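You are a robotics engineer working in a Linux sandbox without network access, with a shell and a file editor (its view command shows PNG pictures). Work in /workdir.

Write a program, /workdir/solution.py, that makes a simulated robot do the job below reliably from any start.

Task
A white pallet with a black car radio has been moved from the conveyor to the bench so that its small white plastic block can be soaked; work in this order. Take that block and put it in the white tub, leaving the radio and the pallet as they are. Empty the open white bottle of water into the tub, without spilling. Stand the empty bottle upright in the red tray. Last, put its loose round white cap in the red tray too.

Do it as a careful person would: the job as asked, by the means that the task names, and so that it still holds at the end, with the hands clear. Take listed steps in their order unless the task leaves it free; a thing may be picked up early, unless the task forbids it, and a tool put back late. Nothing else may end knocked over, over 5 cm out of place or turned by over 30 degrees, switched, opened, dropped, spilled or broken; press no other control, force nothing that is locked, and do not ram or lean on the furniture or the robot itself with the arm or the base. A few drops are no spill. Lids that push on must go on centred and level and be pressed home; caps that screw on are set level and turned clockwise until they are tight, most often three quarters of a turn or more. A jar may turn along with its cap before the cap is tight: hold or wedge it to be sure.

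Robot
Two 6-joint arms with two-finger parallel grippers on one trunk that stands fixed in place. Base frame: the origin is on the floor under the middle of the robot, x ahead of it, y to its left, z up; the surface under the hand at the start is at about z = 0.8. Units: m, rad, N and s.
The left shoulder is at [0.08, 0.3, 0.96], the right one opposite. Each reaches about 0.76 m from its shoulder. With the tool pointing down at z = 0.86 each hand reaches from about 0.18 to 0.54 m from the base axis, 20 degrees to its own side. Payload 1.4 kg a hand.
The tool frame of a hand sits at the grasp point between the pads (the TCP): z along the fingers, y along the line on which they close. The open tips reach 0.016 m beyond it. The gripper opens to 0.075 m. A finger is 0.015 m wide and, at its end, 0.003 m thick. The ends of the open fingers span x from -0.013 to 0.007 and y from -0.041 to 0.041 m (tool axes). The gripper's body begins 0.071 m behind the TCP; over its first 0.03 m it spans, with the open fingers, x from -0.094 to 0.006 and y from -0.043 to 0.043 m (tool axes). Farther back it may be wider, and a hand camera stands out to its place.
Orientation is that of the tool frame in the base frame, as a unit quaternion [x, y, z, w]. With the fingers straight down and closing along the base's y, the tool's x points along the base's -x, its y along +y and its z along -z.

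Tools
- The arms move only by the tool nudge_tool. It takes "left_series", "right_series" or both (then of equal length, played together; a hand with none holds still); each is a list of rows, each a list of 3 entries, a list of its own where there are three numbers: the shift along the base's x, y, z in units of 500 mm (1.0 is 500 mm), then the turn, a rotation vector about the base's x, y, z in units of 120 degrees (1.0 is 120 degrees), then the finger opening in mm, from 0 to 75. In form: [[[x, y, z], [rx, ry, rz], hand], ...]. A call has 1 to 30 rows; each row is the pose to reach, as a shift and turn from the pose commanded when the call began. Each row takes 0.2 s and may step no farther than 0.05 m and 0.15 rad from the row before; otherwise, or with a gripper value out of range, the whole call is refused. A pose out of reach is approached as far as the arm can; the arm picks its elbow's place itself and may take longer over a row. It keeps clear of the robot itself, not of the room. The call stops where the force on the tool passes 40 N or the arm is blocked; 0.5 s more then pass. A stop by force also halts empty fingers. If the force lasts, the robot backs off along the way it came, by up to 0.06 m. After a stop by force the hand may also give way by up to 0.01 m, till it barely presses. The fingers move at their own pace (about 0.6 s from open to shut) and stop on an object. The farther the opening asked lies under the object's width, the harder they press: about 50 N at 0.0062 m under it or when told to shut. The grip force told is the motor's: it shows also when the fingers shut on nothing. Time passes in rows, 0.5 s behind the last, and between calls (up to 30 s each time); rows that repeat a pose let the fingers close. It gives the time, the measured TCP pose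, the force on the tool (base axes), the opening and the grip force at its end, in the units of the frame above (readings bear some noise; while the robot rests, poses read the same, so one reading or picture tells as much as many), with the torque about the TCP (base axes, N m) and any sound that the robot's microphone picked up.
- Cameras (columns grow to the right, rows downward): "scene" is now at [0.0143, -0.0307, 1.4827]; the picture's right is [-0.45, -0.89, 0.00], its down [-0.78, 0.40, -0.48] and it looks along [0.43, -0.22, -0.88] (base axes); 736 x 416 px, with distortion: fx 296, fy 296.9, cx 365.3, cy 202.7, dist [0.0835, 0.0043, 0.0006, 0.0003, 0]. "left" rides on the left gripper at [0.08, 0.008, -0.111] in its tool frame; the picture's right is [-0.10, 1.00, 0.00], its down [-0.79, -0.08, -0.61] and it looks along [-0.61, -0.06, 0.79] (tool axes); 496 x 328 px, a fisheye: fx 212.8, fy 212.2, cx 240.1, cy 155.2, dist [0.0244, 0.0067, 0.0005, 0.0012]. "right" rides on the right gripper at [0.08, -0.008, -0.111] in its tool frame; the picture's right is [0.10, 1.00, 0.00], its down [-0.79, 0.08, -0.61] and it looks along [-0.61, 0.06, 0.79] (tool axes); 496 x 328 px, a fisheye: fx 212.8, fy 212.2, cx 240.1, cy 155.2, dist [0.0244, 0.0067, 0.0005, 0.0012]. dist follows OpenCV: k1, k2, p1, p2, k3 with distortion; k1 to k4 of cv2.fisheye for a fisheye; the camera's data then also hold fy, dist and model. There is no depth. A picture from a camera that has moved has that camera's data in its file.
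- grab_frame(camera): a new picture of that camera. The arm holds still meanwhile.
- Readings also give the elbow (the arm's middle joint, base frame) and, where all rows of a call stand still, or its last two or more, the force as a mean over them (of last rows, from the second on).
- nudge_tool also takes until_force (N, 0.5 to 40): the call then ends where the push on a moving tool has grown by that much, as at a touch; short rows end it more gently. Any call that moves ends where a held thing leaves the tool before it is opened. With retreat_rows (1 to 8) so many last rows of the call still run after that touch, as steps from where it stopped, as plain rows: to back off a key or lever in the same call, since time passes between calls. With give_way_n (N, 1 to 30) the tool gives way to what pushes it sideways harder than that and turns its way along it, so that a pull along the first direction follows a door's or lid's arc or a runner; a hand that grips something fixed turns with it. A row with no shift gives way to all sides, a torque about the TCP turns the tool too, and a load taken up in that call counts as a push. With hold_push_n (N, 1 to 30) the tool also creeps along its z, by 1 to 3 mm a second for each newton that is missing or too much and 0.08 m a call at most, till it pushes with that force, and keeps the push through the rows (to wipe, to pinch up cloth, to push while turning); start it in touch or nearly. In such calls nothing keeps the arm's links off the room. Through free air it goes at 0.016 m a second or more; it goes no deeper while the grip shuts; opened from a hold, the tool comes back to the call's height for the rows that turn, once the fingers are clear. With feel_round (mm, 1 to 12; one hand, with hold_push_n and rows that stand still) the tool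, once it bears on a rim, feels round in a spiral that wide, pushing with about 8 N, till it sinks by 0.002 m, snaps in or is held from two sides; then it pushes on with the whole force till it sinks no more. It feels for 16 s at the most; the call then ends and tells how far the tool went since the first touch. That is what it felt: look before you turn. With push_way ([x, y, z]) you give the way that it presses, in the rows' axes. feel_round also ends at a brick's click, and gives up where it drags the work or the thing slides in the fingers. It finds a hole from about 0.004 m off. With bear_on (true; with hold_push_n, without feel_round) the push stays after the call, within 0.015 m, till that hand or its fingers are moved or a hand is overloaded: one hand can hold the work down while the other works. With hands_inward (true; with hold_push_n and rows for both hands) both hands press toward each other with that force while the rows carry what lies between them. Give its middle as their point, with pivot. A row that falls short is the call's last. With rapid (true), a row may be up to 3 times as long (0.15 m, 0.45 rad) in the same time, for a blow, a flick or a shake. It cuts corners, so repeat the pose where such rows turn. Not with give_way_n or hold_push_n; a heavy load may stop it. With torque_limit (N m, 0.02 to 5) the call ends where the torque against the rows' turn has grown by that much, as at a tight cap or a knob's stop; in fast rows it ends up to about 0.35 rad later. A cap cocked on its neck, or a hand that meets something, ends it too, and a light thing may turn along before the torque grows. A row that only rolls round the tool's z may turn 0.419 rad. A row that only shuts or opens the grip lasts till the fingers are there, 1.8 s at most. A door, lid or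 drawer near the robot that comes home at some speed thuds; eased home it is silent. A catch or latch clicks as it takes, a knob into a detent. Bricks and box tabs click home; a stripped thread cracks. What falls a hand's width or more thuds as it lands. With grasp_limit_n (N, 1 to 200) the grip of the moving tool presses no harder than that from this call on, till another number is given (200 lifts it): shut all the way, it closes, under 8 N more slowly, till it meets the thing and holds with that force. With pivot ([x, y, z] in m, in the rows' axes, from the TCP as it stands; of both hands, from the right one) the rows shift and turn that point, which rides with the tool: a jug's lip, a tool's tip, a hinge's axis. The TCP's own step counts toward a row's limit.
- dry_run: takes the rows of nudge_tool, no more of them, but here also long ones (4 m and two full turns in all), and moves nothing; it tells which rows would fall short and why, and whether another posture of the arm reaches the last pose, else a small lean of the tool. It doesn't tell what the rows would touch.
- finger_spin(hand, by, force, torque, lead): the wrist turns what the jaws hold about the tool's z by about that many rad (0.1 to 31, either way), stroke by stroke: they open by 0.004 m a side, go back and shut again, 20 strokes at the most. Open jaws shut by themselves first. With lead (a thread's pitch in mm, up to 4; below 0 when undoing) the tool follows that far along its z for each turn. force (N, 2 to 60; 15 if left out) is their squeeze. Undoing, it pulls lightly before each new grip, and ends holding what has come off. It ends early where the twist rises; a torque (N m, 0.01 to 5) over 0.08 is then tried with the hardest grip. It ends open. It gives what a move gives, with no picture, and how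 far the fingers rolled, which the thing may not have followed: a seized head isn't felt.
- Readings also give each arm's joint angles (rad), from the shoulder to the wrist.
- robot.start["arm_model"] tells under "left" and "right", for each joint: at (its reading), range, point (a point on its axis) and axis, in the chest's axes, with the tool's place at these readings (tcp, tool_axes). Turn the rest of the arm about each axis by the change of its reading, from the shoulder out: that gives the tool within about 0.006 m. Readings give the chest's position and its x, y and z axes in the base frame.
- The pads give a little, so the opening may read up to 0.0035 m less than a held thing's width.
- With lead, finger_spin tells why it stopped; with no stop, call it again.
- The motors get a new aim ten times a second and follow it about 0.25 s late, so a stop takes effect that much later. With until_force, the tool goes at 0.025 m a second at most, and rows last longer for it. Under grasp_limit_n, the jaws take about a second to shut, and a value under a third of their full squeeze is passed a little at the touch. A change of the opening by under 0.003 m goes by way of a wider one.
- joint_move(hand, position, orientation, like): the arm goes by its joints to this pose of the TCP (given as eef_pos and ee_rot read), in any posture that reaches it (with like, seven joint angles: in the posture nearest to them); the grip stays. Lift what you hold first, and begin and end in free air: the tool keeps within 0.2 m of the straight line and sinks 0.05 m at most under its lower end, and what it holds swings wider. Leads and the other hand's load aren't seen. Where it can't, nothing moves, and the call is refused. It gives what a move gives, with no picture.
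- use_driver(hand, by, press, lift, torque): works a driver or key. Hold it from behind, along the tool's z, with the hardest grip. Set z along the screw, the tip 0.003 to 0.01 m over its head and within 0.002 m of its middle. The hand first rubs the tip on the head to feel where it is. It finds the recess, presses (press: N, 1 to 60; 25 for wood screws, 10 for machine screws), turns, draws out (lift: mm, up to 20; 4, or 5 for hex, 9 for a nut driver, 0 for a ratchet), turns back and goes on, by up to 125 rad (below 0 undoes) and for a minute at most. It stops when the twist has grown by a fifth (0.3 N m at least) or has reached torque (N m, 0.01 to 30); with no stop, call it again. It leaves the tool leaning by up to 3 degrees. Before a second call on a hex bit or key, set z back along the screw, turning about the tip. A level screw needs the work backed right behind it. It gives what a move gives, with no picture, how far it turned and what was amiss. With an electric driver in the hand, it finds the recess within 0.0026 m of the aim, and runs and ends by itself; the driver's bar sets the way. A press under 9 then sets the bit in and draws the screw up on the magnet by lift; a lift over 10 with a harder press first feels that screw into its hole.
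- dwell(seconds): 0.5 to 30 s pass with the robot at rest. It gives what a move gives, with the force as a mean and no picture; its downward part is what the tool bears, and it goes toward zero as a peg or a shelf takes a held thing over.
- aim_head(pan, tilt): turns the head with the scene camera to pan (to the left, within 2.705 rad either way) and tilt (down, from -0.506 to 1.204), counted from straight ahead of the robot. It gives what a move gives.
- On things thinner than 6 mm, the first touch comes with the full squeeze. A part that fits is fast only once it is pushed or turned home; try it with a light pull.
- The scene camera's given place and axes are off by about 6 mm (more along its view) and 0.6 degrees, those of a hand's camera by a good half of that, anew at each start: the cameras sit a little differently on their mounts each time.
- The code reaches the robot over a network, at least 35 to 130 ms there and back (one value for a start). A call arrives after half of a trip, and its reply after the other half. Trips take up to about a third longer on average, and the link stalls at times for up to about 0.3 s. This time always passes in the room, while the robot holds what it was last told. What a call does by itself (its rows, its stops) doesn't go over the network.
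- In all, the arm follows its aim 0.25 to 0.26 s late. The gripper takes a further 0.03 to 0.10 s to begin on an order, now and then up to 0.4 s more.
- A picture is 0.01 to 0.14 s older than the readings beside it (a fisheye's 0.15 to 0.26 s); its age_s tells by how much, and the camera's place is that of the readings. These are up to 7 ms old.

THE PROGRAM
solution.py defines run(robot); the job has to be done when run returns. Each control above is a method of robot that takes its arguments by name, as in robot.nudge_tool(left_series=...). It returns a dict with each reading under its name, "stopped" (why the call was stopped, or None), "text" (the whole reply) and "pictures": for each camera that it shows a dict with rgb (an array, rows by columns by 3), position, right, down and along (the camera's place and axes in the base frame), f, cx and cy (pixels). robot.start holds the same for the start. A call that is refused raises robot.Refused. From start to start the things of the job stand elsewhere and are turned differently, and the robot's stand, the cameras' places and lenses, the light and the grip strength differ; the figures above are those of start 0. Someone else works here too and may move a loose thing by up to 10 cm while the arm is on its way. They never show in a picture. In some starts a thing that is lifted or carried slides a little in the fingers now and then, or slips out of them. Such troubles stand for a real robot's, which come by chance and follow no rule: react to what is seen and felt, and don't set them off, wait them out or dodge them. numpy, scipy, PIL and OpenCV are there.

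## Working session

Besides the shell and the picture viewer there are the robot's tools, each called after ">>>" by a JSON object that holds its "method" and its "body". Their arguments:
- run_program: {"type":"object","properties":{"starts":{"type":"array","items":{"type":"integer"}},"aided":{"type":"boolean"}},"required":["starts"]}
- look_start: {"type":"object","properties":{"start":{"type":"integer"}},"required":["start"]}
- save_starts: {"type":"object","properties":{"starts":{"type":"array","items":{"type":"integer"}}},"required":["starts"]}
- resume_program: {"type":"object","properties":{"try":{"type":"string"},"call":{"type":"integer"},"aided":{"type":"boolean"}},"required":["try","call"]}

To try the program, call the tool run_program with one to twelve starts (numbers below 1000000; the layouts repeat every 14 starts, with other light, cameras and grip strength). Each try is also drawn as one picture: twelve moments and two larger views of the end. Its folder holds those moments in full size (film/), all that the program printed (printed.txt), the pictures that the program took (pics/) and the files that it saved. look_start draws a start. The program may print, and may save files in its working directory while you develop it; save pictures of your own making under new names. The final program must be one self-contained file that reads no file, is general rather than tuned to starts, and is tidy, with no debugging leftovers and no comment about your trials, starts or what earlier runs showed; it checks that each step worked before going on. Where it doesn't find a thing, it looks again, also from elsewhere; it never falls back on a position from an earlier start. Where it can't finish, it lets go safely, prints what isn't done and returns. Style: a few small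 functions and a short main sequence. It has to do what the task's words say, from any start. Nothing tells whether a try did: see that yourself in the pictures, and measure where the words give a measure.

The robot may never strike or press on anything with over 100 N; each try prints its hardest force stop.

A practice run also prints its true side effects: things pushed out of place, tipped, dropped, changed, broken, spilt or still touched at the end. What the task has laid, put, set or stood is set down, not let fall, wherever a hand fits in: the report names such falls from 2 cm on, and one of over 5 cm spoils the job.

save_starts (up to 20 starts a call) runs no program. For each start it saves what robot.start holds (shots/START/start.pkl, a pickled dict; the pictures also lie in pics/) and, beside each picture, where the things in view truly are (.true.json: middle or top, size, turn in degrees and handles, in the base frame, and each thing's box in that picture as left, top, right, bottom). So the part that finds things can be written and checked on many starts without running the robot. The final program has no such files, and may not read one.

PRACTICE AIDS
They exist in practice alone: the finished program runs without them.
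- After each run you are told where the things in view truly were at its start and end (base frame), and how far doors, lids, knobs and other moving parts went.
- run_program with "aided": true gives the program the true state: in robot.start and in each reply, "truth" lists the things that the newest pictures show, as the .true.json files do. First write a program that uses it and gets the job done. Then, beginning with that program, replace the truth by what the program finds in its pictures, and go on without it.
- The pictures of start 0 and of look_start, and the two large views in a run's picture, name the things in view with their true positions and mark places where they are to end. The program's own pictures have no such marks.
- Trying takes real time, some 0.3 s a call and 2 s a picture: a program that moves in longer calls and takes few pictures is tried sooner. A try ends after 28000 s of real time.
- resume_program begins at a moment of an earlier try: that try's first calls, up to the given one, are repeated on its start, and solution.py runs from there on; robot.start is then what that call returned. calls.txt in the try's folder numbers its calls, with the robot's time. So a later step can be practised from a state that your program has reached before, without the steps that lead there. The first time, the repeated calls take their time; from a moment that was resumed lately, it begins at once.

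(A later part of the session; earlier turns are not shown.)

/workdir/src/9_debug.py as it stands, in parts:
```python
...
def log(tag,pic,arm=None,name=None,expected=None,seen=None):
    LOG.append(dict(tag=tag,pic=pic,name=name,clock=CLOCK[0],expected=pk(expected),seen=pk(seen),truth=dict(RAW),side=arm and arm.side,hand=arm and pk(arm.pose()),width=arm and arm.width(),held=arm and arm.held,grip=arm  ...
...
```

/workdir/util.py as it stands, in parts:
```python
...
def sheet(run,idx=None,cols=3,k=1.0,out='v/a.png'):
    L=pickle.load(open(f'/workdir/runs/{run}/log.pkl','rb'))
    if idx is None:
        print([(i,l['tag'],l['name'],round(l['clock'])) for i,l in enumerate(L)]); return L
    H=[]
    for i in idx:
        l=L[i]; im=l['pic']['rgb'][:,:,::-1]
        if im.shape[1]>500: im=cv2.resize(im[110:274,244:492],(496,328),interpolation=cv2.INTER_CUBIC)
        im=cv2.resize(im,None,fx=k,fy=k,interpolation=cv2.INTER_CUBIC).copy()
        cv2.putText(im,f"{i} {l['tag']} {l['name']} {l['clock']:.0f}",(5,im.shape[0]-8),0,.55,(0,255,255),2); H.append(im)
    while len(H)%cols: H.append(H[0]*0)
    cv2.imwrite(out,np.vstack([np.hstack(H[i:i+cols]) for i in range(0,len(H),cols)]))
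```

>>> {"method": "run_program", "body": {"starts": [3,4,5,6,7,8,9,10,11,12], "aided": true}}

```text
start 3: the program ran to its end; ended at 132 s after 100 calls; force stops 0; side effects: none; picture: runs/007_start3/film.png
truly, at the start (base frame, m): small white edge block middle [0.504, 0.151, 0.809], turned 93.0 degrees; sponge tub middle [0.585, -0.072, 0.82], turned -172.0 degrees; rinse water bottle middle [0.622, -0.205, 0.874], turned -9.0 degrees; reject tray top [0.507, -0.288, 0.804], turned 180.0 degrees; lid middle [0.45, 0.01, 0.808], turned -90.0 degrees; reject tray middle [0.507, -0.288, 0.827], turned 180.0 degrees; radio volume knob middle [0.57, 0.248, 0.855], turned to 0.0 degrees (shut 0.0, open 270.0); radio mute key middle [0.582, 0.256, 0.888], slid to -0.0 (shut 0.0, open 0.001); radio aux key middle [0.584, 0.256, 0.904], slid to -0.0 (shut 0.0, open 0.001); radio test key middle [0.58, 0.237, 0.888], slid to -0.0 (shut 0.0, open 0.001); radio disc key middle [0.582, 0.237, 0.904], slid to -0.0 (shut 0.0, open 0.001); radio fm key middle [0.586, 0.256, 0.92], slid to -0.0 (shut 0.0, open 0.001); radio lower left soft key middle [0.577, 0.211, 0.881], slid to -0.0 (shut 0.0, open 0.001); radio am key middle [0.584, 0.237, 0.92], slid to -0.0 (shut 0.0, open 0.001); radio upper left soft key middle [0.58, 0.211, 0.902], slid to -0.0 (shut 0.0, open 0.001); radio power key middle [0.588, 0.246, 0.936], slid to -0.0 (shut 0.0, open 0.001)
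truly, at the end (base frame, m): small white edge block middle [0.592, -0.071, 0.813], turned 27.0 degrees; sponge tub middle [0.585, -0.072, 0.82], turned -172.0 degrees; rinse water bottle middle [0.516, -0.323, 0.878], turned 47.0 degrees; reject tray top [0.504, -0.287, 0.804], turned -179.0 degrees; lid middle [0.49, -0.248, 0.812], turned -87.0 degrees; reject tray middle [0.504, -0.287, 0.827], turned -179.0 degrees; blue print button middle [0.484, 0.68, 0.877], slid to -0.0 (shut 0.0, open 0.002); label printer middle [0.526, 0.71, 0.839], turned -90.0 degrees; printer lid middle [0.56, 0.71, 0.882], turned to -0.0 degrees (shut 0.0, open 110.0); marker pen middle [0.455, 0.835, 0.809], turned -20.0 degrees; radio fm key middle [0.586, 0.256, 0.92], slid to -0.0 (shut 0.0, open 0.001); radio power key middle [0.588, 0.246, 0.936], slid to -0.0 (shut 0.0, open 0.001); radio aux key middle [0.584, 0.256, 0.904], slid to -0.0 (shut 0.0, open 0.001); radio mute key middle [0.582, 0.256, 0.888], slid to -0.0 (shut 0.0, open 0.001); radio am key middle [0.584, 0.237, 0.92], slid to -0.0 (shut 0.0, open 0.001); radio disc key middle [0.582, 0.237, 0.904], slid to -0.0 (shut 0.0, open 0.001)
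truly, parts that move: radio volume knob turns from 0 (shut) to 270 (open) degrees: 0 at the start, 0 to 0 on the way, 0 at the end; radio mute key slides from 0 (shut) to 1 (open) mm: -0 at the start, -0 to -0 on the way, -0 at the end; radio aux key slides from 0 (shut) to 1 (open) mm: -0 at the start, -0 to -0 on the way, -0 at the end; radio test key slides from 0 (shut) to 1 (open) mm: -0 at the start, -0 to -0 on the way, -0 at the end; radio disc key slides from 0 (shut) to 1 (open) mm: -0 at the start, -0 to -0 on the way, -0 at the end; radio fm key slides from 0 (shut) to 1 (open) mm: -0 at the start, -0 to -0 on the way, -0 at the end; radio lower left soft key slides from 0 (shut) to 1 (open) mm: -0 at the start, -0 to -0 on the way, -0 at the end; radio am key slides from 0 (shut) to 1 (open) mm: -0 at the start, -0 to -0 on the way, -0 at the end

start 4: the program ran to its end; ended at 132 s after 100 calls; force stops 0; side effects: none; picture: runs/007_start4/film.png
truly, at the start (base frame, m): small white edge block middle [0.472, 0.142, 0.809], turned -90.0 degrees; sponge tub middle [0.463, -0.096, 0.82], turned -94.0 degrees; rinse water bottle middle [0.631, -0.109, 0.874], turned -95.0 degrees; reject tray top [0.443, -0.259, 0.804], turned 99.0 degrees; lid middle [0.4, 0.01, 0.808], turned -90.0 degrees; reject tray middle [0.443, -0.259, 0.827], turned 99.0 degrees; radio volume knob middle [0.52, 0.248, 0.855], turned to 0.0 degrees (shut 0.0, open 270.0); radio mute key middle [0.532, 0.256, 0.888], slid to -0.0 (shut 0.0, open 0.001); radio test key middle [0.53, 0.237, 0.888], slid to -0.0 (shut 0.0, open 0.001); radio fm key middle [0.536, 0.256, 0.92], slid to -0.0 (shut 0.0, open 0.001); radio disc key middle [0.532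, 0.237, 0.904], slid to -0.0 (shut 0.0, open 0.001); radio am key middle [0.534, 0.237, 0.92], slid to -0.0 (shut 0.0, open 0.001); radio lower left soft key middle [0.527, 0.211, 0.881], slid to -0.0 (shut 0.0, open 0.001); radio power key middle [0.538, 0.246, 0.936], slid to -0.0 (shut 0.0, open 0.001); radio upper left soft key middle [0.53, 0.211, 0.902], slid to -0.0 (shut 0.0, open 0.001); radio back key middle [0.521, 0.176, 0.844], slid to -0.0 (shut 0.0, open 0.001)
truly, at the end (base frame, m): small white edge block middle [0.475, -0.092, 0.813], turned -94.0 degrees; sponge tub middle [0.463, -0.096, 0.82], turned -94.0 degrees; rinse water bottle middle [0.481, -0.261, 0.878], turned -54.0 degrees; reject tray top [0.443, -0.259, 0.804], turned 99.0 degrees; lid middle [0.423, -0.275, 0.812], turned 178.0 degrees; reject tray middle [0.443, -0.259, 0.827], turned 99.0 degrees; blue print button middle [0.434, 0.68, 0.877], slid to -0.0 (shut 0.0, open 0.002); printer lid middle [0.51, 0.71, 0.882], turned to -0.0 degrees (shut 0.0, open 110.0); label printer middle [0.476, 0.71, 0.839], turned -90.0 degrees; radio fm key middle [0.536, 0.256, 0.92], slid to -0.0 (shut 0.0, open 0.001); marker pen middle [0.405, 0.835, 0.809], turned -20.0 degrees; radio power key middle [0.538, 0.246, 0.936], slid to -0.0 (shut 0.0, open 0.001); radio aux key middle [0.534, 0.256, 0.904], slid to -0.0 (shut 0.0, open 0.001); radio mute key middle [0.532, 0.256, 0.888], slid to -0.0 (shut 0.0, open 0.001); sponge middle [0.63, 0.515, 0.816]; radio am key middle [0.534, 0.237, 0.92], slid to -0.0 (shut 0.0, open 0.001)
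truly, parts that move: radio volume knob turns from 0 (shut) to 270 (open) degrees: 0 at the start, 0 to 0 on the way, 0 at the end; radio mute key slides from 0 (shut) to 1 (open) mm: -0 at the start, -0 to -0 on the way, -0 at the end; radio test key slides from 0 (shut) to 1 (open) mm: -0 at the start, -0 to -0 on the way, -0 at the end; radio fm key slides from 0 (shut) to 1 (open) mm: -0 at the start, -0 to -0 on the way, -0 at the end; radio disc key slides from 0 (shut) to 1 (open) mm: -0 at the start, -0 to -0 on the way, -0 at the end; radio am key slides from 0 (shut) to 1 (open) mm: -0 at the start, -0 to -0 on the way, -0 at the end; radio lower left soft key slides from 0 (shut) to 1 (open) mm: -0 at the start, -0 to -0 on the way, -0 at the end; radio power key slides from 0 (shut) to 1 (open) mm: -0 at the start, -0 to -0 on the way, -0 at the end

start 5: the program ran to its end; ended at 141 s after 101 calls; force stops 0; side effects: none; picture: runs/007_start5/film.png
truly, at the start (base frame, m): small white edge block middle [0.522, 0.142, 0.809], turned -90.0 degrees; sponge tub middle [0.47, -0.089, 0.82], turned -164.0 degrees; rinse water bottle middle [0.627, -0.146, 0.874], turned -34.0 degrees; reject tray top [0.512, -0.321, 0.804], turned 45.0 degrees; lid middle [0.45, 0.01, 0.808], turned -90.0 degrees; reject tray middle [0.512, -0.321, 0.827], turned 45.0 degrees; radio volume knob middle [0.57, 0.248, 0.855], turned to 0.0 degrees (shut 0.0, open 270.0); radio mute key middle [0.582, 0.256, 0.888], slid to -0.0 (shut 0.0, open 0.001); radio aux key middle [0.584, 0.256, 0.904], slid to -0.0 (shut 0.0, open 0.001); radio test key middle [0.58, 0.237, 0.888], slid to -0.0 (shut 0.0, open 0.001); radio disc key middle [0.582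, 0.237, 0.904], slid to -0.0 (shut 0.0, open 0.001); radio fm key middle [0.586, 0.256, 0.92], slid to -0.0 (shut 0.0, open 0.001); radio am key middle [0.584, 0.237, 0.92], slid to -0.0 (shut 0.0, open 0.001); radio lower left soft key middle [0.577, 0.211, 0.881], slid to -0.0 (shut 0.0, open 0.001); radio power key middle [0.588, 0.246, 0.936], slid to -0.0 (shut 0.0, open 0.001); radio upper left soft key middle [0.58, 0.211, 0.902], slid to -0.0 (shut 0.0, open 0.001)
truly, at the end (base frame, m): small white edge block middle [0.477, -0.086, 0.811], turned -164.0 degrees; sponge tub middle [0.469, -0.084, 0.82], turned -162.0 degrees; rinse water bottle middle [0.533, -0.347, 0.878], turned -50.0 degrees; reject tray top [0.512, -0.321, 0.804], turned 45.0 degrees; lid middle [0.498, -0.311, 0.812], turned 132.0 degrees; reject tray middle [0.512, -0.321, 0.827], turned 45.0 degrees; blue print button middle [0.484, 0.68, 0.877], slid to -0.0 (shut 0.0, open 0.002); label printer middle [0.526, 0.71, 0.839], turned -90.0 degrees; printer lid middle [0.56, 0.71, 0.882], turned to -0.0 degrees (shut 0.0, open 110.0); marker pen middle [0.455, 0.835, 0.809], turned -20.0 degrees; radio fm key middle [0.586, 0.256, 0.92], slid to -0.0 (shut 0.0, open 0.001); radio power key middle [0.588, 0.246, 0.936], slid to -0.0 (shut 0.0, open 0.001); radio aux key middle [0.584, 0.256, 0.904], slid to -0.0 (shut 0.0, open 0.001); radio mute key middle [0.582, 0.256, 0.888], slid to -0.0 (shut 0.0, open 0.001); radio am key middle [0.584, 0.237, 0.92], slid to -0.0 (shut 0.0, open 0.001); radio disc key middle [0.582, 0.237, 0.904], slid to -0.0 (shut 0.0, open 0.001)
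truly, parts that move: radio volume knob turns from 0 (shut) to 270 (open) degrees: 0 at the start, 0 to 0 on the way, 0 at the end; radio mute key slides from 0 (shut) to 1 (open) mm: -0 at the start, -0 to -0 on the way, -0 at the end; radio aux key slides from 0 (shut) to 1 (open) mm: -0 at the start, -0 to -0 on the way, -0 at the end; radio test key slides from 0 (shut) to 1 (open) mm: -0 at the start, -0 to -0 on the way, -0 at the end; radio disc key slides from 0 (shut) to 1 (open) mm: -0 at the start, -0 to -0 on the way, -0 at the end; radio fm key slides from 0 (shut) to 1 (open) mm: -0 at the start, -0 to -0 on the way, -0 at the end; radio am key slides from 0 (shut) to 1 (open) mm: -0 at the start, -0 to -0 on the way, -0 at the end; radio lower left soft key slides from 0 (shut) to 1 (open) mm: -0 at the start, -0 to -0 on the way, -0 at the end

start 6: the program ran to its end; ended at 141 s after 99 calls; force stops 0; side effects: none; picture: runs/007_start6/film.png
truly, at the start (base frame, m): small white edge block middle [0.472, 0.242, 0.809], turned -90.0 degrees; sponge tub middle [0.451, 0.009, 0.82], turned 163.0 degrees; rinse water bottle middle [0.652, 0.042, 0.874], turned 24.0 degrees; reject tray top [0.412, -0.176, 0.804], turned 121.0 degrees; lid middle [0.4, 0.11, 0.808], turned -90.0 degrees; reject tray middle [0.412, -0.176, 0.827], turned 121.0 degrees; radio back key middle [0.521, 0.276, 0.844], slid to -0.0 (shut 0.0, open 0.001); radio volume knob middle [0.52, 0.348, 0.855], turned to 0.0 degrees (shut 0.0, open 270.0); radio seek key middle [0.52, 0.25, 0.844], slid to -0.0 (shut 0.0, open 0.001); radio tone key middle [0.521, 0.224, 0.844], slid to -0.0 (shut 0.0, open 0.001); radio lower right soft key middle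 [0.527, 0.188, 0.881], slid to -0.0 (shut 0.0, open 0.001); radio upper right soft key middle [0.53, 0.188, 0.902], slid to -0.0 (shut 0.0, open 0.001); radio star key middle [0.529, 0.168, 0.882], slid to -0.0 (shut 0.0, open 0.001); radio number seven key middle [0.53, 0.168, 0.895], slid to -0.0 (shut 0.0, open 0.001); radio number four key middle [0.532, 0.168, 0.908], slid to -0.0 (shut 0.0, open 0.001); radio number one key middle [0.534, 0.168, 0.921], slid to -0.0 (shut 0.0, open 0.001)
truly, at the end (base frame, m): small white edge block middle [0.451, 0.011, 0.813], turned -177.0 degrees; sponge tub middle [0.451, 0.009, 0.82], turned 163.0 degrees; rinse water bottle middle [0.445, -0.156, 0.878], turned -35.0 degrees; reject tray top [0.412, -0.176, 0.804], turned 122.0 degrees; lid middle [0.399, -0.18, 0.812], turned -136.0 degrees; reject tray middle [0.412, -0.176, 0.827], turned 122.0 degrees; blue print button middle [0.434, 0.78, 0.877], slid to -0.0 (shut 0.0, open 0.002); radio fm key middle [0.536, 0.356, 0.92], slid to -0.0 (shut 0.0, open 0.001); radio power key middle [0.538, 0.346, 0.936], slid to -0.0 (shut 0.0, open 0.001); radio aux key middle [0.534, 0.356, 0.904], slid to -0.0 (shut 0.0, open 0.001); radio am key middle [0.534, 0.337, 0.92], slid to -0.0 (shut 0.0, open 0.001); radio mute key middle [0.532, 0.356, 0.888], slid to -0.0 (shut 0.0, open 0.001); radio disc key middle [0.532, 0.337, 0.904], slid to -0.0 (shut 0.0, open 0.001); radio test key middle [0.53, 0.337, 0.888], slid to -0.0 (shut 0.0, open 0.001); radio volume knob middle [0.52, 0.348, 0.855], turned to 0.0 degrees (shut 0.0, open 270.0); radio upper left soft key middle [0.53, 0.311, 0.902], slid to -0.0 (shut 0.0, open 0.001)
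truly, parts that move: radio back key slides from 0 (shut) to 1 (open) mm: -0 at the start, -0 to -0 on the way, -0 at the end; radio volume knob turns from 0 (shut) to 270 (open) degrees: 0 at the start, 0 to 0 on the way, 0 at the end; radio seek key slides from 0 (shut) to 1 (open) mm: -0 at the start, -0 to -0 on the way, -0 at the end; radio tone key slides from 0 (shut) to 1 (open) mm: -0 at the start, -0 to -0 on the way, -0 at the end; radio lower right soft key slides from 0 (shut) to 1 (open) mm: -0 at the start, -0 to -0 on the way, -0 at the end; radio upper right soft key slides from 0 (shut) to 1 (open) mm: -0 at the start, -0 to -0 on the way, -0 at the end; radio star key slides from 0 (shut) to 1 (open) mm: -0 at the start, -0 to -0 on the way, -0 at the end; radio number seven key slides from 0 (shut) to 1 (open) mm: -0 at the start, -0 to -0 on the way, -0 at the end

start 7: the program ran to its end; ended at 135 s after 99 calls; force stops 0; side effects: none; picture: runs/007_start7/film.png
truly, at the start (base frame, m): small white edge block middle [0.472, 0.142, 0.809], turned -90.0 degrees; sponge tub middle [0.515, -0.066, 0.82], turned -177.0 degrees; rinse water bottle middle [0.558, -0.188, 0.874], turned -48.0 degrees; reject tray top [0.475, -0.348, 0.804], turned -155.0 degrees; lid middle [0.4, 0.01, 0.808], turned -90.0 degrees; reject tray middle [0.475, -0.348, 0.827], turned -155.0 degrees; radio volume knob middle [0.52, 0.248, 0.855], turned to 0.0 degrees (shut 0.0, open 270.0); radio mute key middle [0.532, 0.256, 0.888], slid to -0.0 (shut 0.0, open 0.001); radio aux key middle [0.534, 0.256, 0.904], slid to -0.0 (shut 0.0, open 0.001); radio test key middle [0.53, 0.237, 0.888], slid to -0.0 (shut 0.0, open 0.001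); radio fm key middle [0.536, 0.256, 0.92], slid to -0.0 (shut 0.0, open 0.001); radio disc key middle [0.532, 0.237, 0.904], slid to -0.0 (shut 0.0, open 0.001); radio am key middle [0.534, 0.237, 0.92], slid to -0.0 (shut 0.0, open 0.001); radio lower left soft key middle [0.527, 0.211, 0.881], slid to -0.0 (shut 0.0, open 0.001); radio power key middle [0.538, 0.246, 0.936], slid to -0.0 (shut 0.0, open 0.001); radio upper left soft key middle [0.53, 0.211, 0.902], slid to -0.0 (shut 0.0, open 0.001)
truly, at the end (base frame, m): small white edge block middle [0.521, -0.068, 0.813], turned -163.0 degrees; sponge tub middle [0.515, -0.066, 0.82], turned -177.0 degrees; rinse water bottle middle [0.488, -0.378, 0.878], turned 20.0 degrees; reject tray top [0.475, -0.348, 0.804], turned -155.0 degrees; lid middle [0.461, -0.335, 0.812], turned -149.0 degrees; reject tray middle [0.475, -0.348, 0.827], turned -155.0 degrees; blue print button middle [0.434, 0.68, 0.877], slid to -0.0 (shut 0.0, open 0.002); printer lid middle [0.51, 0.71, 0.882], turned to -0.0 degrees (shut 0.0, open 110.0); label printer middle [0.476, 0.71, 0.839], turned -90.0 degrees; marker pen middle [0.405, 0.835, 0.809], turned -20.0 degrees; radio fm key middle [0.536, 0.256, 0.92], slid to -0.0 (shut 0.0, open 0.001); radio power key middle [0.538, 0.246, 0.936], slid to -0.0 (shut 0.0, open 0.001); radio aux key middle [0.534, 0.256, 0.904], slid to -0.0 (shut 0.0, open 0.001); radio mute key middle [0.532, 0.256, 0.888], slid to -0.0 (shut 0.0, open 0.001); sponge middle [0.63, 0.515, 0.816]; radio am key middle [0.534, 0.237, 0.92], slid to -0.0 (shut 0.0, open 0.001)
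truly, parts that move: radio volume knob turns from 0 (shut) to 270 (open) degrees: 0 at the start, 0 to 0 on the way, 0 at the end; radio mute key slides from 0 (shut) to 1 (open) mm: -0 at the start, -0 to -0 on the way, -0 at the end; radio aux key slides from 0 (shut) to 1 (open) mm: -0 at the start, -0 to -0 on the way, -0 at the end; radio test key slides from 0 (shut) to 1 (open) mm: -0 at the start, -0 to -0 on the way, -0 at the end; radio fm key slides from 0 (shut) to 1 (open) mm: -0 at the start, -0 to -0 on the way, -0 at the end; radio disc key slides from 0 (shut) to 1 (open) mm: -0 at the start, -0 to -0 on the way, -0 at the end; radio am key slides from 0 (shut) to 1 (open) mm: -0 at the start, -0 to -0 on the way, -0 at the end; radio lower left soft key slides from 0 (shut) to 1 (open) mm: -0 at the start, -0 to -0 on the way, -0 at the end

start 8: the program ran to its end; ended at 134 s after 101 calls; force stops 0; side effects: none; picture: runs/007_start8/film.png
truly, at the start (base frame, m): small white edge block middle [0.522, 0.242, 0.809], turned -90.0 degrees; sponge tub middle [0.57, 0.02, 0.82], turned 0.0 degrees; rinse water bottle middle [0.621, -0.072, 0.874], turned 172.0 degrees; reject tray top [0.509, -0.214, 0.804], turned 105.0 degrees; lid middle [0.45, 0.11, 0.808], turned -90.0 degrees; reject tray middle [0.509, -0.214, 0.827], turned 105.0 degrees; radio lower left soft key middle [0.577, 0.311, 0.881], slid to -0.0 (shut 0.0, open 0.001); radio back key middle [0.571, 0.276, 0.844], slid to -0.0 (shut 0.0, open 0.001); radio volume knob middle [0.57, 0.348, 0.855], turned to 0.0 degrees (shut 0.0, open 270.0); radio upper left soft key middle [0.58, 0.311, 0.902], slid to -0.0 (shut 0.0, open 0.001); radio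 test key middle [0.58, 0.337, 0.888], slid to -0.0 (shut 0.0, open 0.001); radio seek key middle [0.57, 0.25, 0.844], slid to -0.0 (shut 0.0, open 0.001); radio disc key middle [0.582, 0.337, 0.904], slid to -0.0 (shut 0.0, open 0.001); radio mute key middle [0.582, 0.356, 0.888], slid to -0.0 (shut 0.0, open 0.001); radio am key middle [0.584, 0.337, 0.92], slid to -0.0 (shut 0.0, open 0.001); radio aux key middle [0.584, 0.356, 0.904], slid to -0.0 (shut 0.0, open 0.001)
truly, at the end (base frame, m): small white edge block middle [0.573, 0.017, 0.813], turned -163.0 degrees; sponge tub middle [0.57, 0.02, 0.82], turned 0.0 degrees; rinse water bottle middle [0.54, -0.199, 0.878], turned 142.0 degrees; reject tray top [0.509, -0.214, 0.804], turned 105.0 degrees; lid middle [0.487, -0.212, 0.812], turned -124.0 degrees; reject tray middle [0.509, -0.214, 0.827], turned 105.0 degrees; radio fm key middle [0.586, 0.356, 0.92], slid to -0.0 (shut 0.0, open 0.001); radio power key middle [0.588, 0.346, 0.936], slid to -0.0 (shut 0.0, open 0.001); radio aux key middle [0.584, 0.356, 0.904], slid to -0.0 (shut 0.0, open 0.001); radio am key middle [0.584, 0.337, 0.92], slid to -0.0 (shut 0.0, open 0.001); radio mute key middle [0.582, 0.356, 0.888], slid to -0.0 (shut 0.0, open 0.001); radio disc key middle [0.582, 0.337, 0.904], slid to -0.0 (shut 0.0, open 0.001); radio test key middle [0.58, 0.337, 0.888], slid to -0.0 (shut 0.0, open 0.001); radio volume knob middle [0.57, 0.348, 0.855], turned to 0.0 degrees (shut 0.0, open 270.0); radio upper left soft key middle [0.58, 0.311, 0.902], slid to -0.0 (shut 0.0, open 0.001); radio lower left soft key middle [0.577, 0.311, 0.881], slid to -0.0 (shut 0.0, open 0.001)
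truly, parts that move: radio lower left soft key slides from 0 (shut) to 1 (open) mm: -0 at the start, -0 to -0 on the way, -0 at the end; radio back key slides from 0 (shut) to 1 (open) mm: -0 at the start, -0 to -0 on the way, -0 at the end; radio volume knob turns from 0 (shut) to 270 (open) degrees: 0 at the start, 0 to 0 on the way, 0 at the end; radio upper left soft key slides from 0 (shut) to 1 (open) mm: -0 at the start, -0 to -0 on the way, -0 at the end; radio test key slides from 0 (shut) to 1 (open) mm: -0 at the start, -0 to -0 on the way, -0 at the end; radio seek key slides from 0 (shut) to 1 (open) mm: -0 at the start, -0 to -0 on the way, -0 at the end; radio disc key slides from 0 (shut) to 1 (open) mm: -0 at the start, -0 to -0 on the way, -0 at the end; radio mute key slides from 0 (shut) to 1 (open) mm: -0 at the start, -0 to -0 on the way, -0 at the end

start 9: the program ran to its end; ended at 146 s after 108 calls; force stops 0; side effects: none; picture: runs/007_start9/film.png
truly, at the start (base frame, m): small white edge block middle [0.522, 0.142, 0.809], turned -90.0 degrees; sponge tub middle [0.525, -0.126, 0.82], turned -106.0 degrees; rinse water bottle middle [0.718, -0.09, 0.874], turned -176.0 degrees; reject tray top [0.459, -0.317, 0.804], turned 143.0 degrees; lid middle [0.45, 0.01, 0.808], turned -90.0 degrees; reject tray middle [0.459, -0.317, 0.827], turned 143.0 degrees; radio volume knob middle [0.57, 0.248, 0.855], turned to 0.0 degrees (shut 0.0, open 270.0); radio mute key middle [0.582, 0.256, 0.888], slid to -0.0 (shut 0.0, open 0.001); radio aux key middle [0.584, 0.256, 0.904], slid to -0.0 (shut 0.0, open 0.001); radio test key middle [0.58, 0.237, 0.888], slid to -0.0 (shut 0.0, open 0.001); radio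 disc key middle [0.582, 0.237, 0.904], slid to -0.0 (shut 0.0, open 0.001); radio fm key middle [0.586, 0.256, 0.92], slid to -0.0 (shut 0.0, open 0.001); radio am key middle [0.584, 0.237, 0.92], slid to -0.0 (shut 0.0, open 0.001); radio lower left soft key middle [0.577, 0.211, 0.881], slid to -0.0 (shut 0.0, open 0.001); radio power key middle [0.588, 0.246, 0.936], slid to -0.0 (shut 0.0, open 0.001); radio upper left soft key middle [0.58, 0.211, 0.902], slid to -0.0 (shut 0.0, open 0.001)
truly, at the end (base frame, m): small white edge block middle [0.537, -0.134, 0.813], turned -106.0 degrees; sponge tub middle [0.525, -0.126, 0.82], turned -106.0 degrees; rinse water bottle middle [0.479, -0.289, 0.878], turned 71.0 degrees; reject tray top [0.459, -0.317, 0.804], turned 143.0 degrees; lid middle [0.439, -0.337, 0.812], turned -47.0 degrees; reject tray middle [0.459, -0.317, 0.827], turned 143.0 degrees; blue print button middle [0.484, 0.68, 0.877], slid to -0.0 (shut 0.0, open 0.002); printer lid middle [0.56, 0.71, 0.882], turned to -0.0 degrees (shut 0.0, open 110.0); label printer middle [0.526, 0.71, 0.839], turned -90.0 degrees; marker pen middle [0.455, 0.835, 0.809], turned -20.0 degrees; radio fm key middle [0.586, 0.256, 0.92], slid to -0.0 (shut 0.0, open 0.001); radio power key middle [0.588, 0.246, 0.936], slid to -0.0 (shut 0.0, open 0.001); radio aux key middle [0.584, 0.256, 0.904], slid to -0.0 (shut 0.0, open 0.001); radio mute key middle [0.582, 0.256, 0.888], slid to -0.0 (shut 0.0, open 0.001); radio am key middle [0.584, 0.237, 0.92], slid to -0.0 (shut 0.0, open 0.001); radio disc key middle [0.582, 0.237, 0.904], slid to -0.0 (shut 0.0, open 0.001)
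truly, parts that move: radio volume knob turns from 0 (shut) to 270 (open) degrees: 0 at the start, 0 to 0 on the way, 0 at the end; radio mute key slides from 0 (shut) to 1 (open) mm: -0 at the start, -0 to -0 on the way, -0 at the end; radio aux key slides from 0 (shut) to 1 (open) mm: -0 at the start, -0 to -0 on the way, -0 at the end; radio test key slides from 0 (shut) to 1 (open) mm: -0 at the start, -0 to -0 on the way, -0 at the end; radio disc key slides from 0 (shut) to 1 (open) mm: -0 at the start, -0 to -0 on the way, -0 at the end; radio fm key slides from 0 (shut) to 1 (open) mm: -0 at the start, -0 to -0 on the way, -0 at the end; radio am key slides from 0 (shut) to 1 (open) mm: -0 at the start, -0 to -0 on the way, -0 at the end; radio lower left soft key slides from 0 (shut) to 1 (open) mm: -0 at the start, -0 to -0 on the way, -0 at the end

start 10: the program ran to its end; ended at 134 s after 99 calls; force stops 0; side effects: none; picture: runs/007_start10/film.png
truly, at the start (base frame, m): small white edge block middle [0.472, 0.292, 0.809], turned -90.0 degrees; sponge tub middle [0.427, 0.07, 0.82], turned 4.0 degrees; rinse water bottle middle [0.678, 0.04, 0.874], turned 1.0 degrees; reject tray top [0.456, -0.181, 0.804], turned 105.0 degrees; lid middle [0.4, 0.16, 0.808], turned -90.0 degrees; reject tray middle [0.456, -0.181, 0.827], turned 105.0 degrees; electric screwdriver middle [0.617, -0.207, 0.831], turned -90.0 degrees; screwdriver direction slider middle [0.617, -0.17, 0.853], slid to 0.0 (shut 0.0, open 0.009); radio volume knob middle [0.52, 0.398, 0.855], turned to 0.0 degrees (shut 0.0, open 270.0); radio aux key middle [0.534, 0.406, 0.904], slid to -0.0 (shut 0.0, open 0.001); radio fm key middle [0.536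, 0.406, 0.92], slid to -0.0 (shut 0.0, open 0.001); radio test key middle [0.53, 0.387, 0.888], slid to -0.0 (shut 0.0, open 0.001); radio disc key middle [0.532, 0.387, 0.904], slid to -0.0 (shut 0.0, open 0.001); radio power key middle [0.538, 0.396, 0.936], slid to -0.0 (shut 0.0, open 0.001); radio am key middle [0.534, 0.387, 0.92], slid to -0.0 (shut 0.0, open 0.001); radio lower left soft key middle [0.527, 0.361, 0.881], slid to -0.0 (shut 0.0, open 0.001)
truly, at the end (base frame, m): small white edge block middle [0.425, 0.075, 0.813], turned 179.0 degrees; sponge tub middle [0.427, 0.07, 0.82], turned 4.0 degrees; rinse water bottle middle [0.491, -0.166, 0.878], turned -66.0 degrees; reject tray top [0.456, -0.181, 0.804], turned 105.0 degrees; lid middle [0.43, -0.182, 0.812], turned -160.0 degrees; reject tray middle [0.456, -0.181, 0.827], turned 105.0 degrees; radio power key middle [0.538, 0.396, 0.936], slid to -0.0 (shut 0.0, open 0.001); radio fm key middle [0.536, 0.406, 0.92], slid to -0.0 (shut 0.0, open 0.001); radio aux key middle [0.534, 0.406, 0.904], slid to -0.0 (shut 0.0, open 0.001); radio am key middle [0.534, 0.387, 0.92], slid to -0.0 (shut 0.0, open 0.001); radio mute key middle [0.532, 0.406, 0.888], slid to -0.0 (shut 0.0, open 0.001); radio disc key middle [0.532, 0.387, 0.904], slid to -0.0 (shut 0.0, open 0.001); radio test key middle [0.53, 0.387, 0.888], slid to -0.0 (shut 0.0, open 0.001); radio volume knob middle [0.52, 0.398, 0.855], turned to 0.0 degrees (shut 0.0, open 270.0); radio upper left soft key middle [0.53, 0.361, 0.902], slid to -0.0 (shut 0.0, open 0.001); radio lower left soft key middle [0.527, 0.361, 0.881], slid to -0.0 (shut 0.0, open 0.001)
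truly, parts that move: screwdriver direction slider slides from 0 (shut) to 9 (open) mm: 0 at the start, 0 to 0 on the way, 0 at the end; radio volume knob turns from 0 (shut) to 270 (open) degrees: 0 at the start, 0 to 0 on the way, 0 at the end; radio aux key slides from 0 (shut) to 1 (open) mm: -0 at the start, -0 to -0 on the way, -0 at the end; radio fm key slides from 0 (shut) to 1 (open) mm: -0 at the start, -0 to -0 on the way, -0 at the end; radio test key slides from 0 (shut) to 1 (open) mm: -0 at the start, -0 to -0 on the way, -0 at the end; radio disc key slides from 0 (shut) to 1 (open) mm: -0 at the start, -0 to -0 on the way, -0 at the end; radio power key slides from 0 (shut) to 1 (open) mm: -0 at the start, -0 to -0 on the way, -0 at the end; radio am key slides from 0 (shut) to 1 (open) mm: -0 at the start, -0 to -0 on the way, -0 at the end

start 11: the program ran to its end; ended at 157 s after 116 calls; force stops 0; side effects: none; picture: runs/007_start11/film.png
truly, at the start (base frame, m): small white edge block middle [0.522, 0.192, 0.809], turned -90.0 degrees; sponge tub middle [0.57, -0.03, 0.82], turned 0.0 degrees; rinse water bottle middle [0.696, -0.045, 0.874], turned 45.0 degrees; reject tray top [0.489, -0.266, 0.804], turned 17.0 degrees; lid middle [0.45, 0.06, 0.808], turned -90.0 degrees; reject tray middle [0.489, -0.266, 0.827], turned 17.0 degrees; radio volume knob middle [0.57, 0.298, 0.855], turned to 0.0 degrees (shut 0.0, open 270.0); radio test key middle [0.58, 0.287, 0.888], slid to -0.0 (shut 0.0, open 0.001); radio lower left soft key middle [0.577, 0.261, 0.881], slid to -0.0 (shut 0.0, open 0.001); radio mute key middle [0.582, 0.306, 0.888], slid to -0.0 (shut 0.0, open 0.001); radio disc key middle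 [0.582, 0.287, 0.904], slid to -0.0 (shut 0.0, open 0.001); radio upper left soft key middle [0.58, 0.261, 0.902], slid to -0.0 (shut 0.0, open 0.001); radio aux key middle [0.584, 0.306, 0.904], slid to -0.0 (shut 0.0, open 0.001); radio am key middle [0.584, 0.287, 0.92], slid to -0.0 (shut 0.0, open 0.001); radio fm key middle [0.586, 0.306, 0.92], slid to -0.0 (shut 0.0, open 0.001); radio back key middle [0.571, 0.226, 0.844], slid to -0.0 (shut 0.0, open 0.001)
truly, at the end (base frame, m): small white edge block middle [0.558, -0.005, 0.813], turned -165.0 degrees; sponge tub middle [0.559, -0.018, 0.82], turned -2.0 degrees; rinse water bottle middle [0.497, -0.288, 0.878], turned 40.0 degrees; reject tray top [0.486, -0.266, 0.804], turned 17.0 degrees; lid middle [0.474, -0.236, 0.812], turned -1.0 degrees; reject tray middle [0.486, -0.266, 0.827], turned 17.0 degrees; label printer middle [0.526, 0.76, 0.839], turned -90.0 degrees; printer lid middle [0.56, 0.76, 0.882], turned to -0.0 degrees (shut 0.0, open 110.0); radio fm key middle [0.586, 0.307, 0.92], slid to -0.0 (shut 0.0, open 0.001); radio power key middle [0.588, 0.297, 0.936], slid to -0.0 (shut 0.0, open 0.001); radio aux key middle [0.584, 0.307, 0.904], slid to -0.0 (shut 0.0, open 0.001); radio mute key middle [0.582, 0.307, 0.888], slid to -0.0 (shut 0.0, open 0.001); radio am key middle [0.584, 0.287, 0.92], slid to -0.0 (shut 0.0, open 0.001); radio disc key middle [0.582, 0.287, 0.904], slid to -0.0 (shut 0.0, open 0.001); radio test key middle [0.58, 0.287, 0.888], slid to -0.0 (shut 0.0, open 0.001); radio volume knob middle [0.571, 0.298, 0.855], turned to 0.0 degrees (shut 0.0, open 270.0)
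truly, parts that move: radio volume knob turns from 0 (shut) to 270 (open) degrees: 0 at the start, 0 to 0 on the way, 0 at the end; radio test key slides from 0 (shut) to 1 (open) mm: -0 at the start, -0 to -0 on the way, -0 at the end; radio lower left soft key slides from 0 (shut) to 1 (open) mm: -0 at the start, -0 to -0 on the way, -0 at the end; radio mute key slides from 0 (shut) to 1 (open) mm: -0 at the start, -0 to -0 on the way, -0 at the end; radio disc key slides from 0 (shut) to 1 (open) mm: -0 at the start, -0 to -0 on the way, -0 at the end; radio upper left soft key slides from 0 (shut) to 1 (open) mm: -0 at the start, -0 to -0 on the way, -0 at the end; radio aux key slides from 0 (shut) to 1 (open) mm: -0 at the start, -0 to -0 on the way, -0 at the end; radio am key slides from 0 (shut) to 1 (open) mm: -0 at the start, -0 to -0 on the way, -0 at the end

start 12: the program ran to its end; ended at 142 s after 101 calls; force stops 0; side effects: none; picture: runs/007_start12/film.png
truly, at the start (base frame, m): small white edge block middle [0.472, 0.192, 0.809], turned -90.0 degrees; sponge tub middle [0.494, -0.045, 0.82], turned 178.0 degrees; rinse water bottle middle [0.68, -0.056, 0.874], turned 162.0 degrees; reject tray top [0.413, -0.249, 0.804], turned -14.0 degrees; lid middle [0.4, 0.06, 0.808], turned -90.0 degrees; reject tray middle [0.413, -0.249, 0.827], turned -14.0 degrees; radio volume knob middle [0.52, 0.298, 0.855], turned to 0.0 degrees (shut 0.0, open 270.0); radio test key middle [0.53, 0.287, 0.888], slid to -0.0 (shut 0.0, open 0.001); radio lower left soft key middle [0.527, 0.261, 0.881], slid to -0.0 (shut 0.0, open 0.001); radio am key middle [0.534, 0.287, 0.92], slid to -0.0 (shut 0.0, open 0.001); radio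 fm key middle [0.536, 0.306, 0.92], slid to -0.0 (shut 0.0, open 0.001); radio back key middle [0.521, 0.226, 0.844], slid to -0.0 (shut 0.0, open 0.001); radio power key middle [0.538, 0.296, 0.936], slid to -0.0 (shut 0.0, open 0.001); radio seek key middle [0.52, 0.2, 0.844], slid to -0.0 (shut 0.0, open 0.001); radio tone key middle [0.521, 0.174, 0.844], slid to -0.0 (shut 0.0, open 0.001); radio lower right soft key middle [0.527, 0.138, 0.881], slid to -0.0 (shut 0.0, open 0.001)
truly, at the end (base frame, m): small white edge block middle [0.496, -0.054, 0.813], turned -176.0 degrees; sponge tub middle [0.494, -0.045, 0.82], turned 178.0 degrees; rinse water bottle middle [0.428, -0.219, 0.878], turned 88.0 degrees; reject tray top [0.413, -0.249, 0.804], turned -14.0 degrees; lid middle [0.419, -0.268, 0.812], turned -33.0 degrees; reject tray middle [0.413, -0.249, 0.827], turned -14.0 degrees; blue print button middle [0.434, 0.73, 0.877], slid to -0.0 (shut 0.0, open 0.002); printer lid middle [0.51, 0.76, 0.882], turned to -0.0 degrees (shut 0.0, open 110.0); label printer middle [0.476, 0.76, 0.839], turned -90.0 degrees; radio fm key middle [0.536, 0.306, 0.92], slid to -0.0 (shut 0.0, open 0.001); radio power key middle [0.538, 0.296, 0.936], slid to -0.0 (shut 0.0, open 0.001); radio aux key middle [0.534, 0.306, 0.904], slid to -0.0 (shut 0.0, open 0.001); radio mute key middle [0.532, 0.306, 0.888], slid to -0.0 (shut 0.0, open 0.001); radio am key middle [0.534, 0.287, 0.92], slid to -0.0 (shut 0.0, open 0.001); radio disc key middle [0.532, 0.287, 0.904], slid to -0.0 (shut 0.0, open 0.001); radio test key middle [0.53, 0.287, 0.888], slid to -0.0 (shut 0.0, open 0.001)
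truly, parts that move: radio volume knob turns from 0 (shut) to 270 (open) degrees: 0 at the start, 0 to 0 on the way, 0 at the end; radio test key slides from 0 (shut) to 1 (open) mm: -0 at the start, -0 to -0 on the way, -0 at the end; radio lower left soft key slides from 0 (shut) to 1 (open) mm: -0 at the start, -0 to -0 on the way, -0 at the end; radio am key slides from 0 (shut) to 1 (open) mm: -0 at the start, -0 to -0 on the way, -0 at the end; radio fm key slides from 0 (shut) to 1 (open) mm: -0 at the start, -0 to -0 on the way, -0 at the end; radio back key slides from 0 (shut) to 1 (open) mm: -0 at the start, -0 to -0 on the way, -0 at the end; radio power key slides from 0 (shut) to 1 (open) mm: -0 at the start, -0 to -0 on the way, -0 at the end; radio seek key slides from 0 (shut) to 1 (open) mm: -0 at the start, -0 to -0 on the way, -0 at the end
```

```bash
cd /workdir; for s in 3 4 5 6 7 8 9 10 11 12; do echo "== $s"; grep -hE "TRUTH|TROUBLE|reach|stopped|travel -|pour" runs/007_start$s/debug.txt | cut -c1-170; done
```

```text
== 3
  [30.8] TRUTH block [0.595, -0.071, 0.822] -> [0.595, -0.071, 0.818] 12
  [32.7] TRUTH block [0.595, -0.071, 0.818] -> [0.592, -0.071, 0.813] 0
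  [55.0] pour -50.0 45 [0.16 0.13 0.11 0.11 0.11 0.11 0.11 0.13 0.13 0.13] 0.17197351334206734
  [96.1] TRUTH bottle [0.515, -0.319, 0.879] -> [0.517, -0.324, 0.878] 0
  [114.7] TRUTH cap [0.45, 0.01, 0.808] -> [0.449, 0.018, 0.808] 0
== 4
  [30.2] TRUTH block [0.474, -0.093, 0.817] -> [0.475, -0.093, 0.813] 0
  [52.9] pour -70.0 15 [0.16 0.13 0.11 0.11 0.1  0.1  0.11 0.11 0.11 0.12] 0.16978338037001822
== 5
  [34.6] TRUTH block [0.479, -0.08, 0.818] -> [0.48, -0.089, 0.811] 45
  [36.5] TRUTH block [0.48, -0.089, 0.811] -> [0.477, -0.086, 0.811] 45
  [57.5] pour 130.0 -15 [0.15 0.12 0.11 0.1  0.1  0.1  0.1  0.1  0.11 0.11] 0.14999999999999997
  [133.9] TRUTH cap [0.493, -0.306, 0.821] -> [0.498, -0.311, 0.812] 0
== 6
  [32.7] TRUTH block [0.449, 0.007, 0.82] -> [0.451, 0.011, 0.813] 0
  [55.6] TRUTH bottle [0.652, 0.042, 0.874] -> [0.656, 0.039, 0.875] 3
  [57.4] pour 140.0 -15 [0.16 0.13 0.11 0.11 0.1  0.1  0.1  0.1  0.1  0.11] 0.16718309110312518
  [123.7] TRUTH cap [0.4, 0.11, 0.808] -> [0.406, 0.109, 0.808] 0
== 7
  [34.0] TRUTH block [0.523, -0.069, 0.817] -> [0.521, -0.068, 0.813] 0
  [56.4] pour 120.0 -15 [0.15 0.12 0.11 0.1  0.1  0.1  0.1  0.1  0.11 0.11] 0.15016885050982984
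  [97.3] TRUTH bottle [0.488, -0.379, 0.882] -> [0.487, -0.376, 0.879] 2
== 8
  [32.8] TRUTH block [0.574, 0.017, 0.821] -> [0.573, 0.016, 0.813] 0
  [56.2] pour -50.0 35 [0.16 0.13 0.12 0.11 0.1  0.1  0.11 0.11 0.12 0.12] 0.15999999999999998
== 9
  [18.1] TRUTH block [0.522, 0.142, 0.809] -> [0.477, 0.181, 0.809] 0
  [18.1] TROUBLE block moved
  [22.8] TRUTH block [0.476, 0.181, 0.809] -> [0.462, 0.193, 0.809] 0
  [43.9] TRUTH block [0.534, -0.132, 0.82] -> [0.537, -0.134, 0.813] 0
  [66.6] pour -80.0 15 [0.17 0.13 0.11 0.11 0.1  0.1  0.1  0.1  0.1  0.1 ] 0.16999999999999998
  [107.3] TRUTH bottle [0.473, -0.284, 0.883] -> [0.479, -0.289, 0.878] 0
  [136.0] TRUTH cap [0.44, -0.34, 0.821] -> [0.44, -0.341, 0.817] 13
  [137.4] TRUTH cap [0.44, -0.341, 0.817] -> [0.442, -0.338, 0.812] 0
== 10
  [31.1] TRUTH block [0.426, 0.069, 0.821] -> [0.426, 0.075, 0.813] 0
  [55.2] pour -50.0 15 [0.16 0.13 0.11 0.1  0.1  0.1  0.1  0.1  0.1  0.11] 0.15999999999999998
  [59.4] nudge_tool ['right hand out of reach, approached as far as the arm can: row 16 (row 16: joint 4 at its end (1 is at the shoulder); short by 0.005 m and 0.052 rad
  [94.1] TRUTH bottle [0.484, -0.165, 0.886] -> [0.485, -0.165, 0.879] 4
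  [96.0] TRUTH bottle [0.485, -0.165, 0.879] -> [0.491, -0.166, 0.878] 0
== 11
  [31.6] TRUTH block [0.574, -0.023, 0.818] -> [0.576, -0.024, 0.813] 0
  [54.1] TRUTH bottle [0.694, -0.043, 0.874] -> [0.678, -0.048, 0.874] 0
  [54.1] nudge_tool ['stopped in row 6 (right hand): the held thing left the tool; the commanded pose is now the measured one']
  [54.1] TROUBLE the bottle is not in the fingers
  [54.1] travel -0.013566130182786334 [ 0.487 -0.312  1.004]
  [73.9] TRUTH block [0.576, -0.024, 0.813] -> [0.571, -0.024, 0.813] 0
  [73.9] TRUTH tub [0.57, -0.03, 0.82] -> [0.565, -0.03, 0.82] 0
  [73.9] pour -50.0 35 [0.16 0.13 0.12 0.11 0.1  0.11 0.11 0.12 0.12 0.12] 0.15999999999999998
  [78.2] TRUTH block [0.571, -0.024, 0.813] -> [0.558, -0.005, 0.813] 0
  [78.2] TRUTH tub [0.565, -0.03, 0.82] -> [0.559, -0.018, 0.82] 0
  [115.4] TRUTH bottle [0.492, -0.295, 0.88] -> [0.499, -0.288, 0.878] 0
  [134.9] TRUTH cap [0.45, 0.06, 0.808] -> [0.45, 0.066, 0.808] 0
  [146.5] TRUTH cap [0.473, -0.233, 0.819] -> [0.474, -0.236, 0.812] 0
== 12
  [57.4] pour 130.0 -15 [0.16 0.13 0.11 0.11 0.1  0.1  0.1  0.1  0.1  0.1 ] 0.16109319159060143
  [61.3] nudge_tool ["right hand out of reach, approached as far as the arm can: row 14 (row 14: the arm can't take that pose from this posture; short by 0.007 m and 0.08
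  [103.0] TRUTH bottle [0.432, -0.221, 0.879] -> [0.435, -0.218, 0.878] 0
  [104.9] TRUTH bottle [0.435, -0.218, 0.878] -> [0.428, -0.219, 0.878] 0
  [122.0] TRUTH cap [0.4, 0.06, 0.808] -> [0.4, 0.064, 0.808] 0
```

```bash
cd /workdir && cat > data.py <<'E'
import pickle,glob,numpy as np,cv2
def logs(pat='00[67]*'):
    for d in sorted(glob.glob('/workdir/runs/'+pat),key=lambda d:(d.split('/')[-1][:3],int(d.split('start')[-1].split('_')[0]))):
        try: L=pickle.load(open(d+'/log.pkl','rb'))
        except Exception: continue
        yield d.split('/')[-1],L
def tile(H,cols,out='v/a.png'):
    H=list(H)
    while len(H)%cols: H.append(H[0]*0)
    cv2.imwrite(out,np.vstack([np.hstack(H[i:i+cols]) for i in range(0,len(H),cols)]))
def label(im,t):
    im=np.ascontiguousarray(im); cv2.putText(im,t,(4,im.shape[0]-6),0,.5,(0,0,0),3); cv2.putText(im,t,(4,im.shape[0]-6),0,.5,(0,255,255),1); return im
E
python3 - <<'E'
from data import *
H=[]
for n,L in logs():
    l=[l for l in L if l['tag']=='survey'][0]
    H.append(label(cv2.resize(l['pic']['rgb'][110:290,215:525,::-1],None,fx=1.6,fy=1.6,interpolation=cv2.INTER_CUBIC),n))
tile(H[1:],3)
for n,L in logs('007_start5'):
    print([l['truth']['block'] for l in L if l['tag']=='survey'])
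E
```

```text
[{'name': 'small white edge block', 'centre': [0.522, 0.142, 0.809], 'size': [0.05, 0.026, 0.018], 'yaw': -90.0, 'tilt': 0, 'foot_top_z': [0.8, 0.818]}, {'name': 'small white edge block', 'centre': [0.477, -0.086, 0.811], 'size': [0.05, 0.026, 0.018], 'yaw': -164.0, 'tilt': 45, 'foot_top_z': [0.795, 0.826]}, {'name': 'small white edge block', 'centre': [0.477, -0.086, 0.811], 'size': [0.05, 0.026, 0.018], 'yaw': -164.0, 'tilt': 45, 'foot_top_z': [0.795, 0.826]}, {'name': 'small white edge block', 'centre': [0.477, -0.086, 0.811], 'size': [0.05, 0.026, 0.018], 'yaw': -164.0, 'tilt': 45, 'foot_top_z': [0.795, 0.826]}]
```

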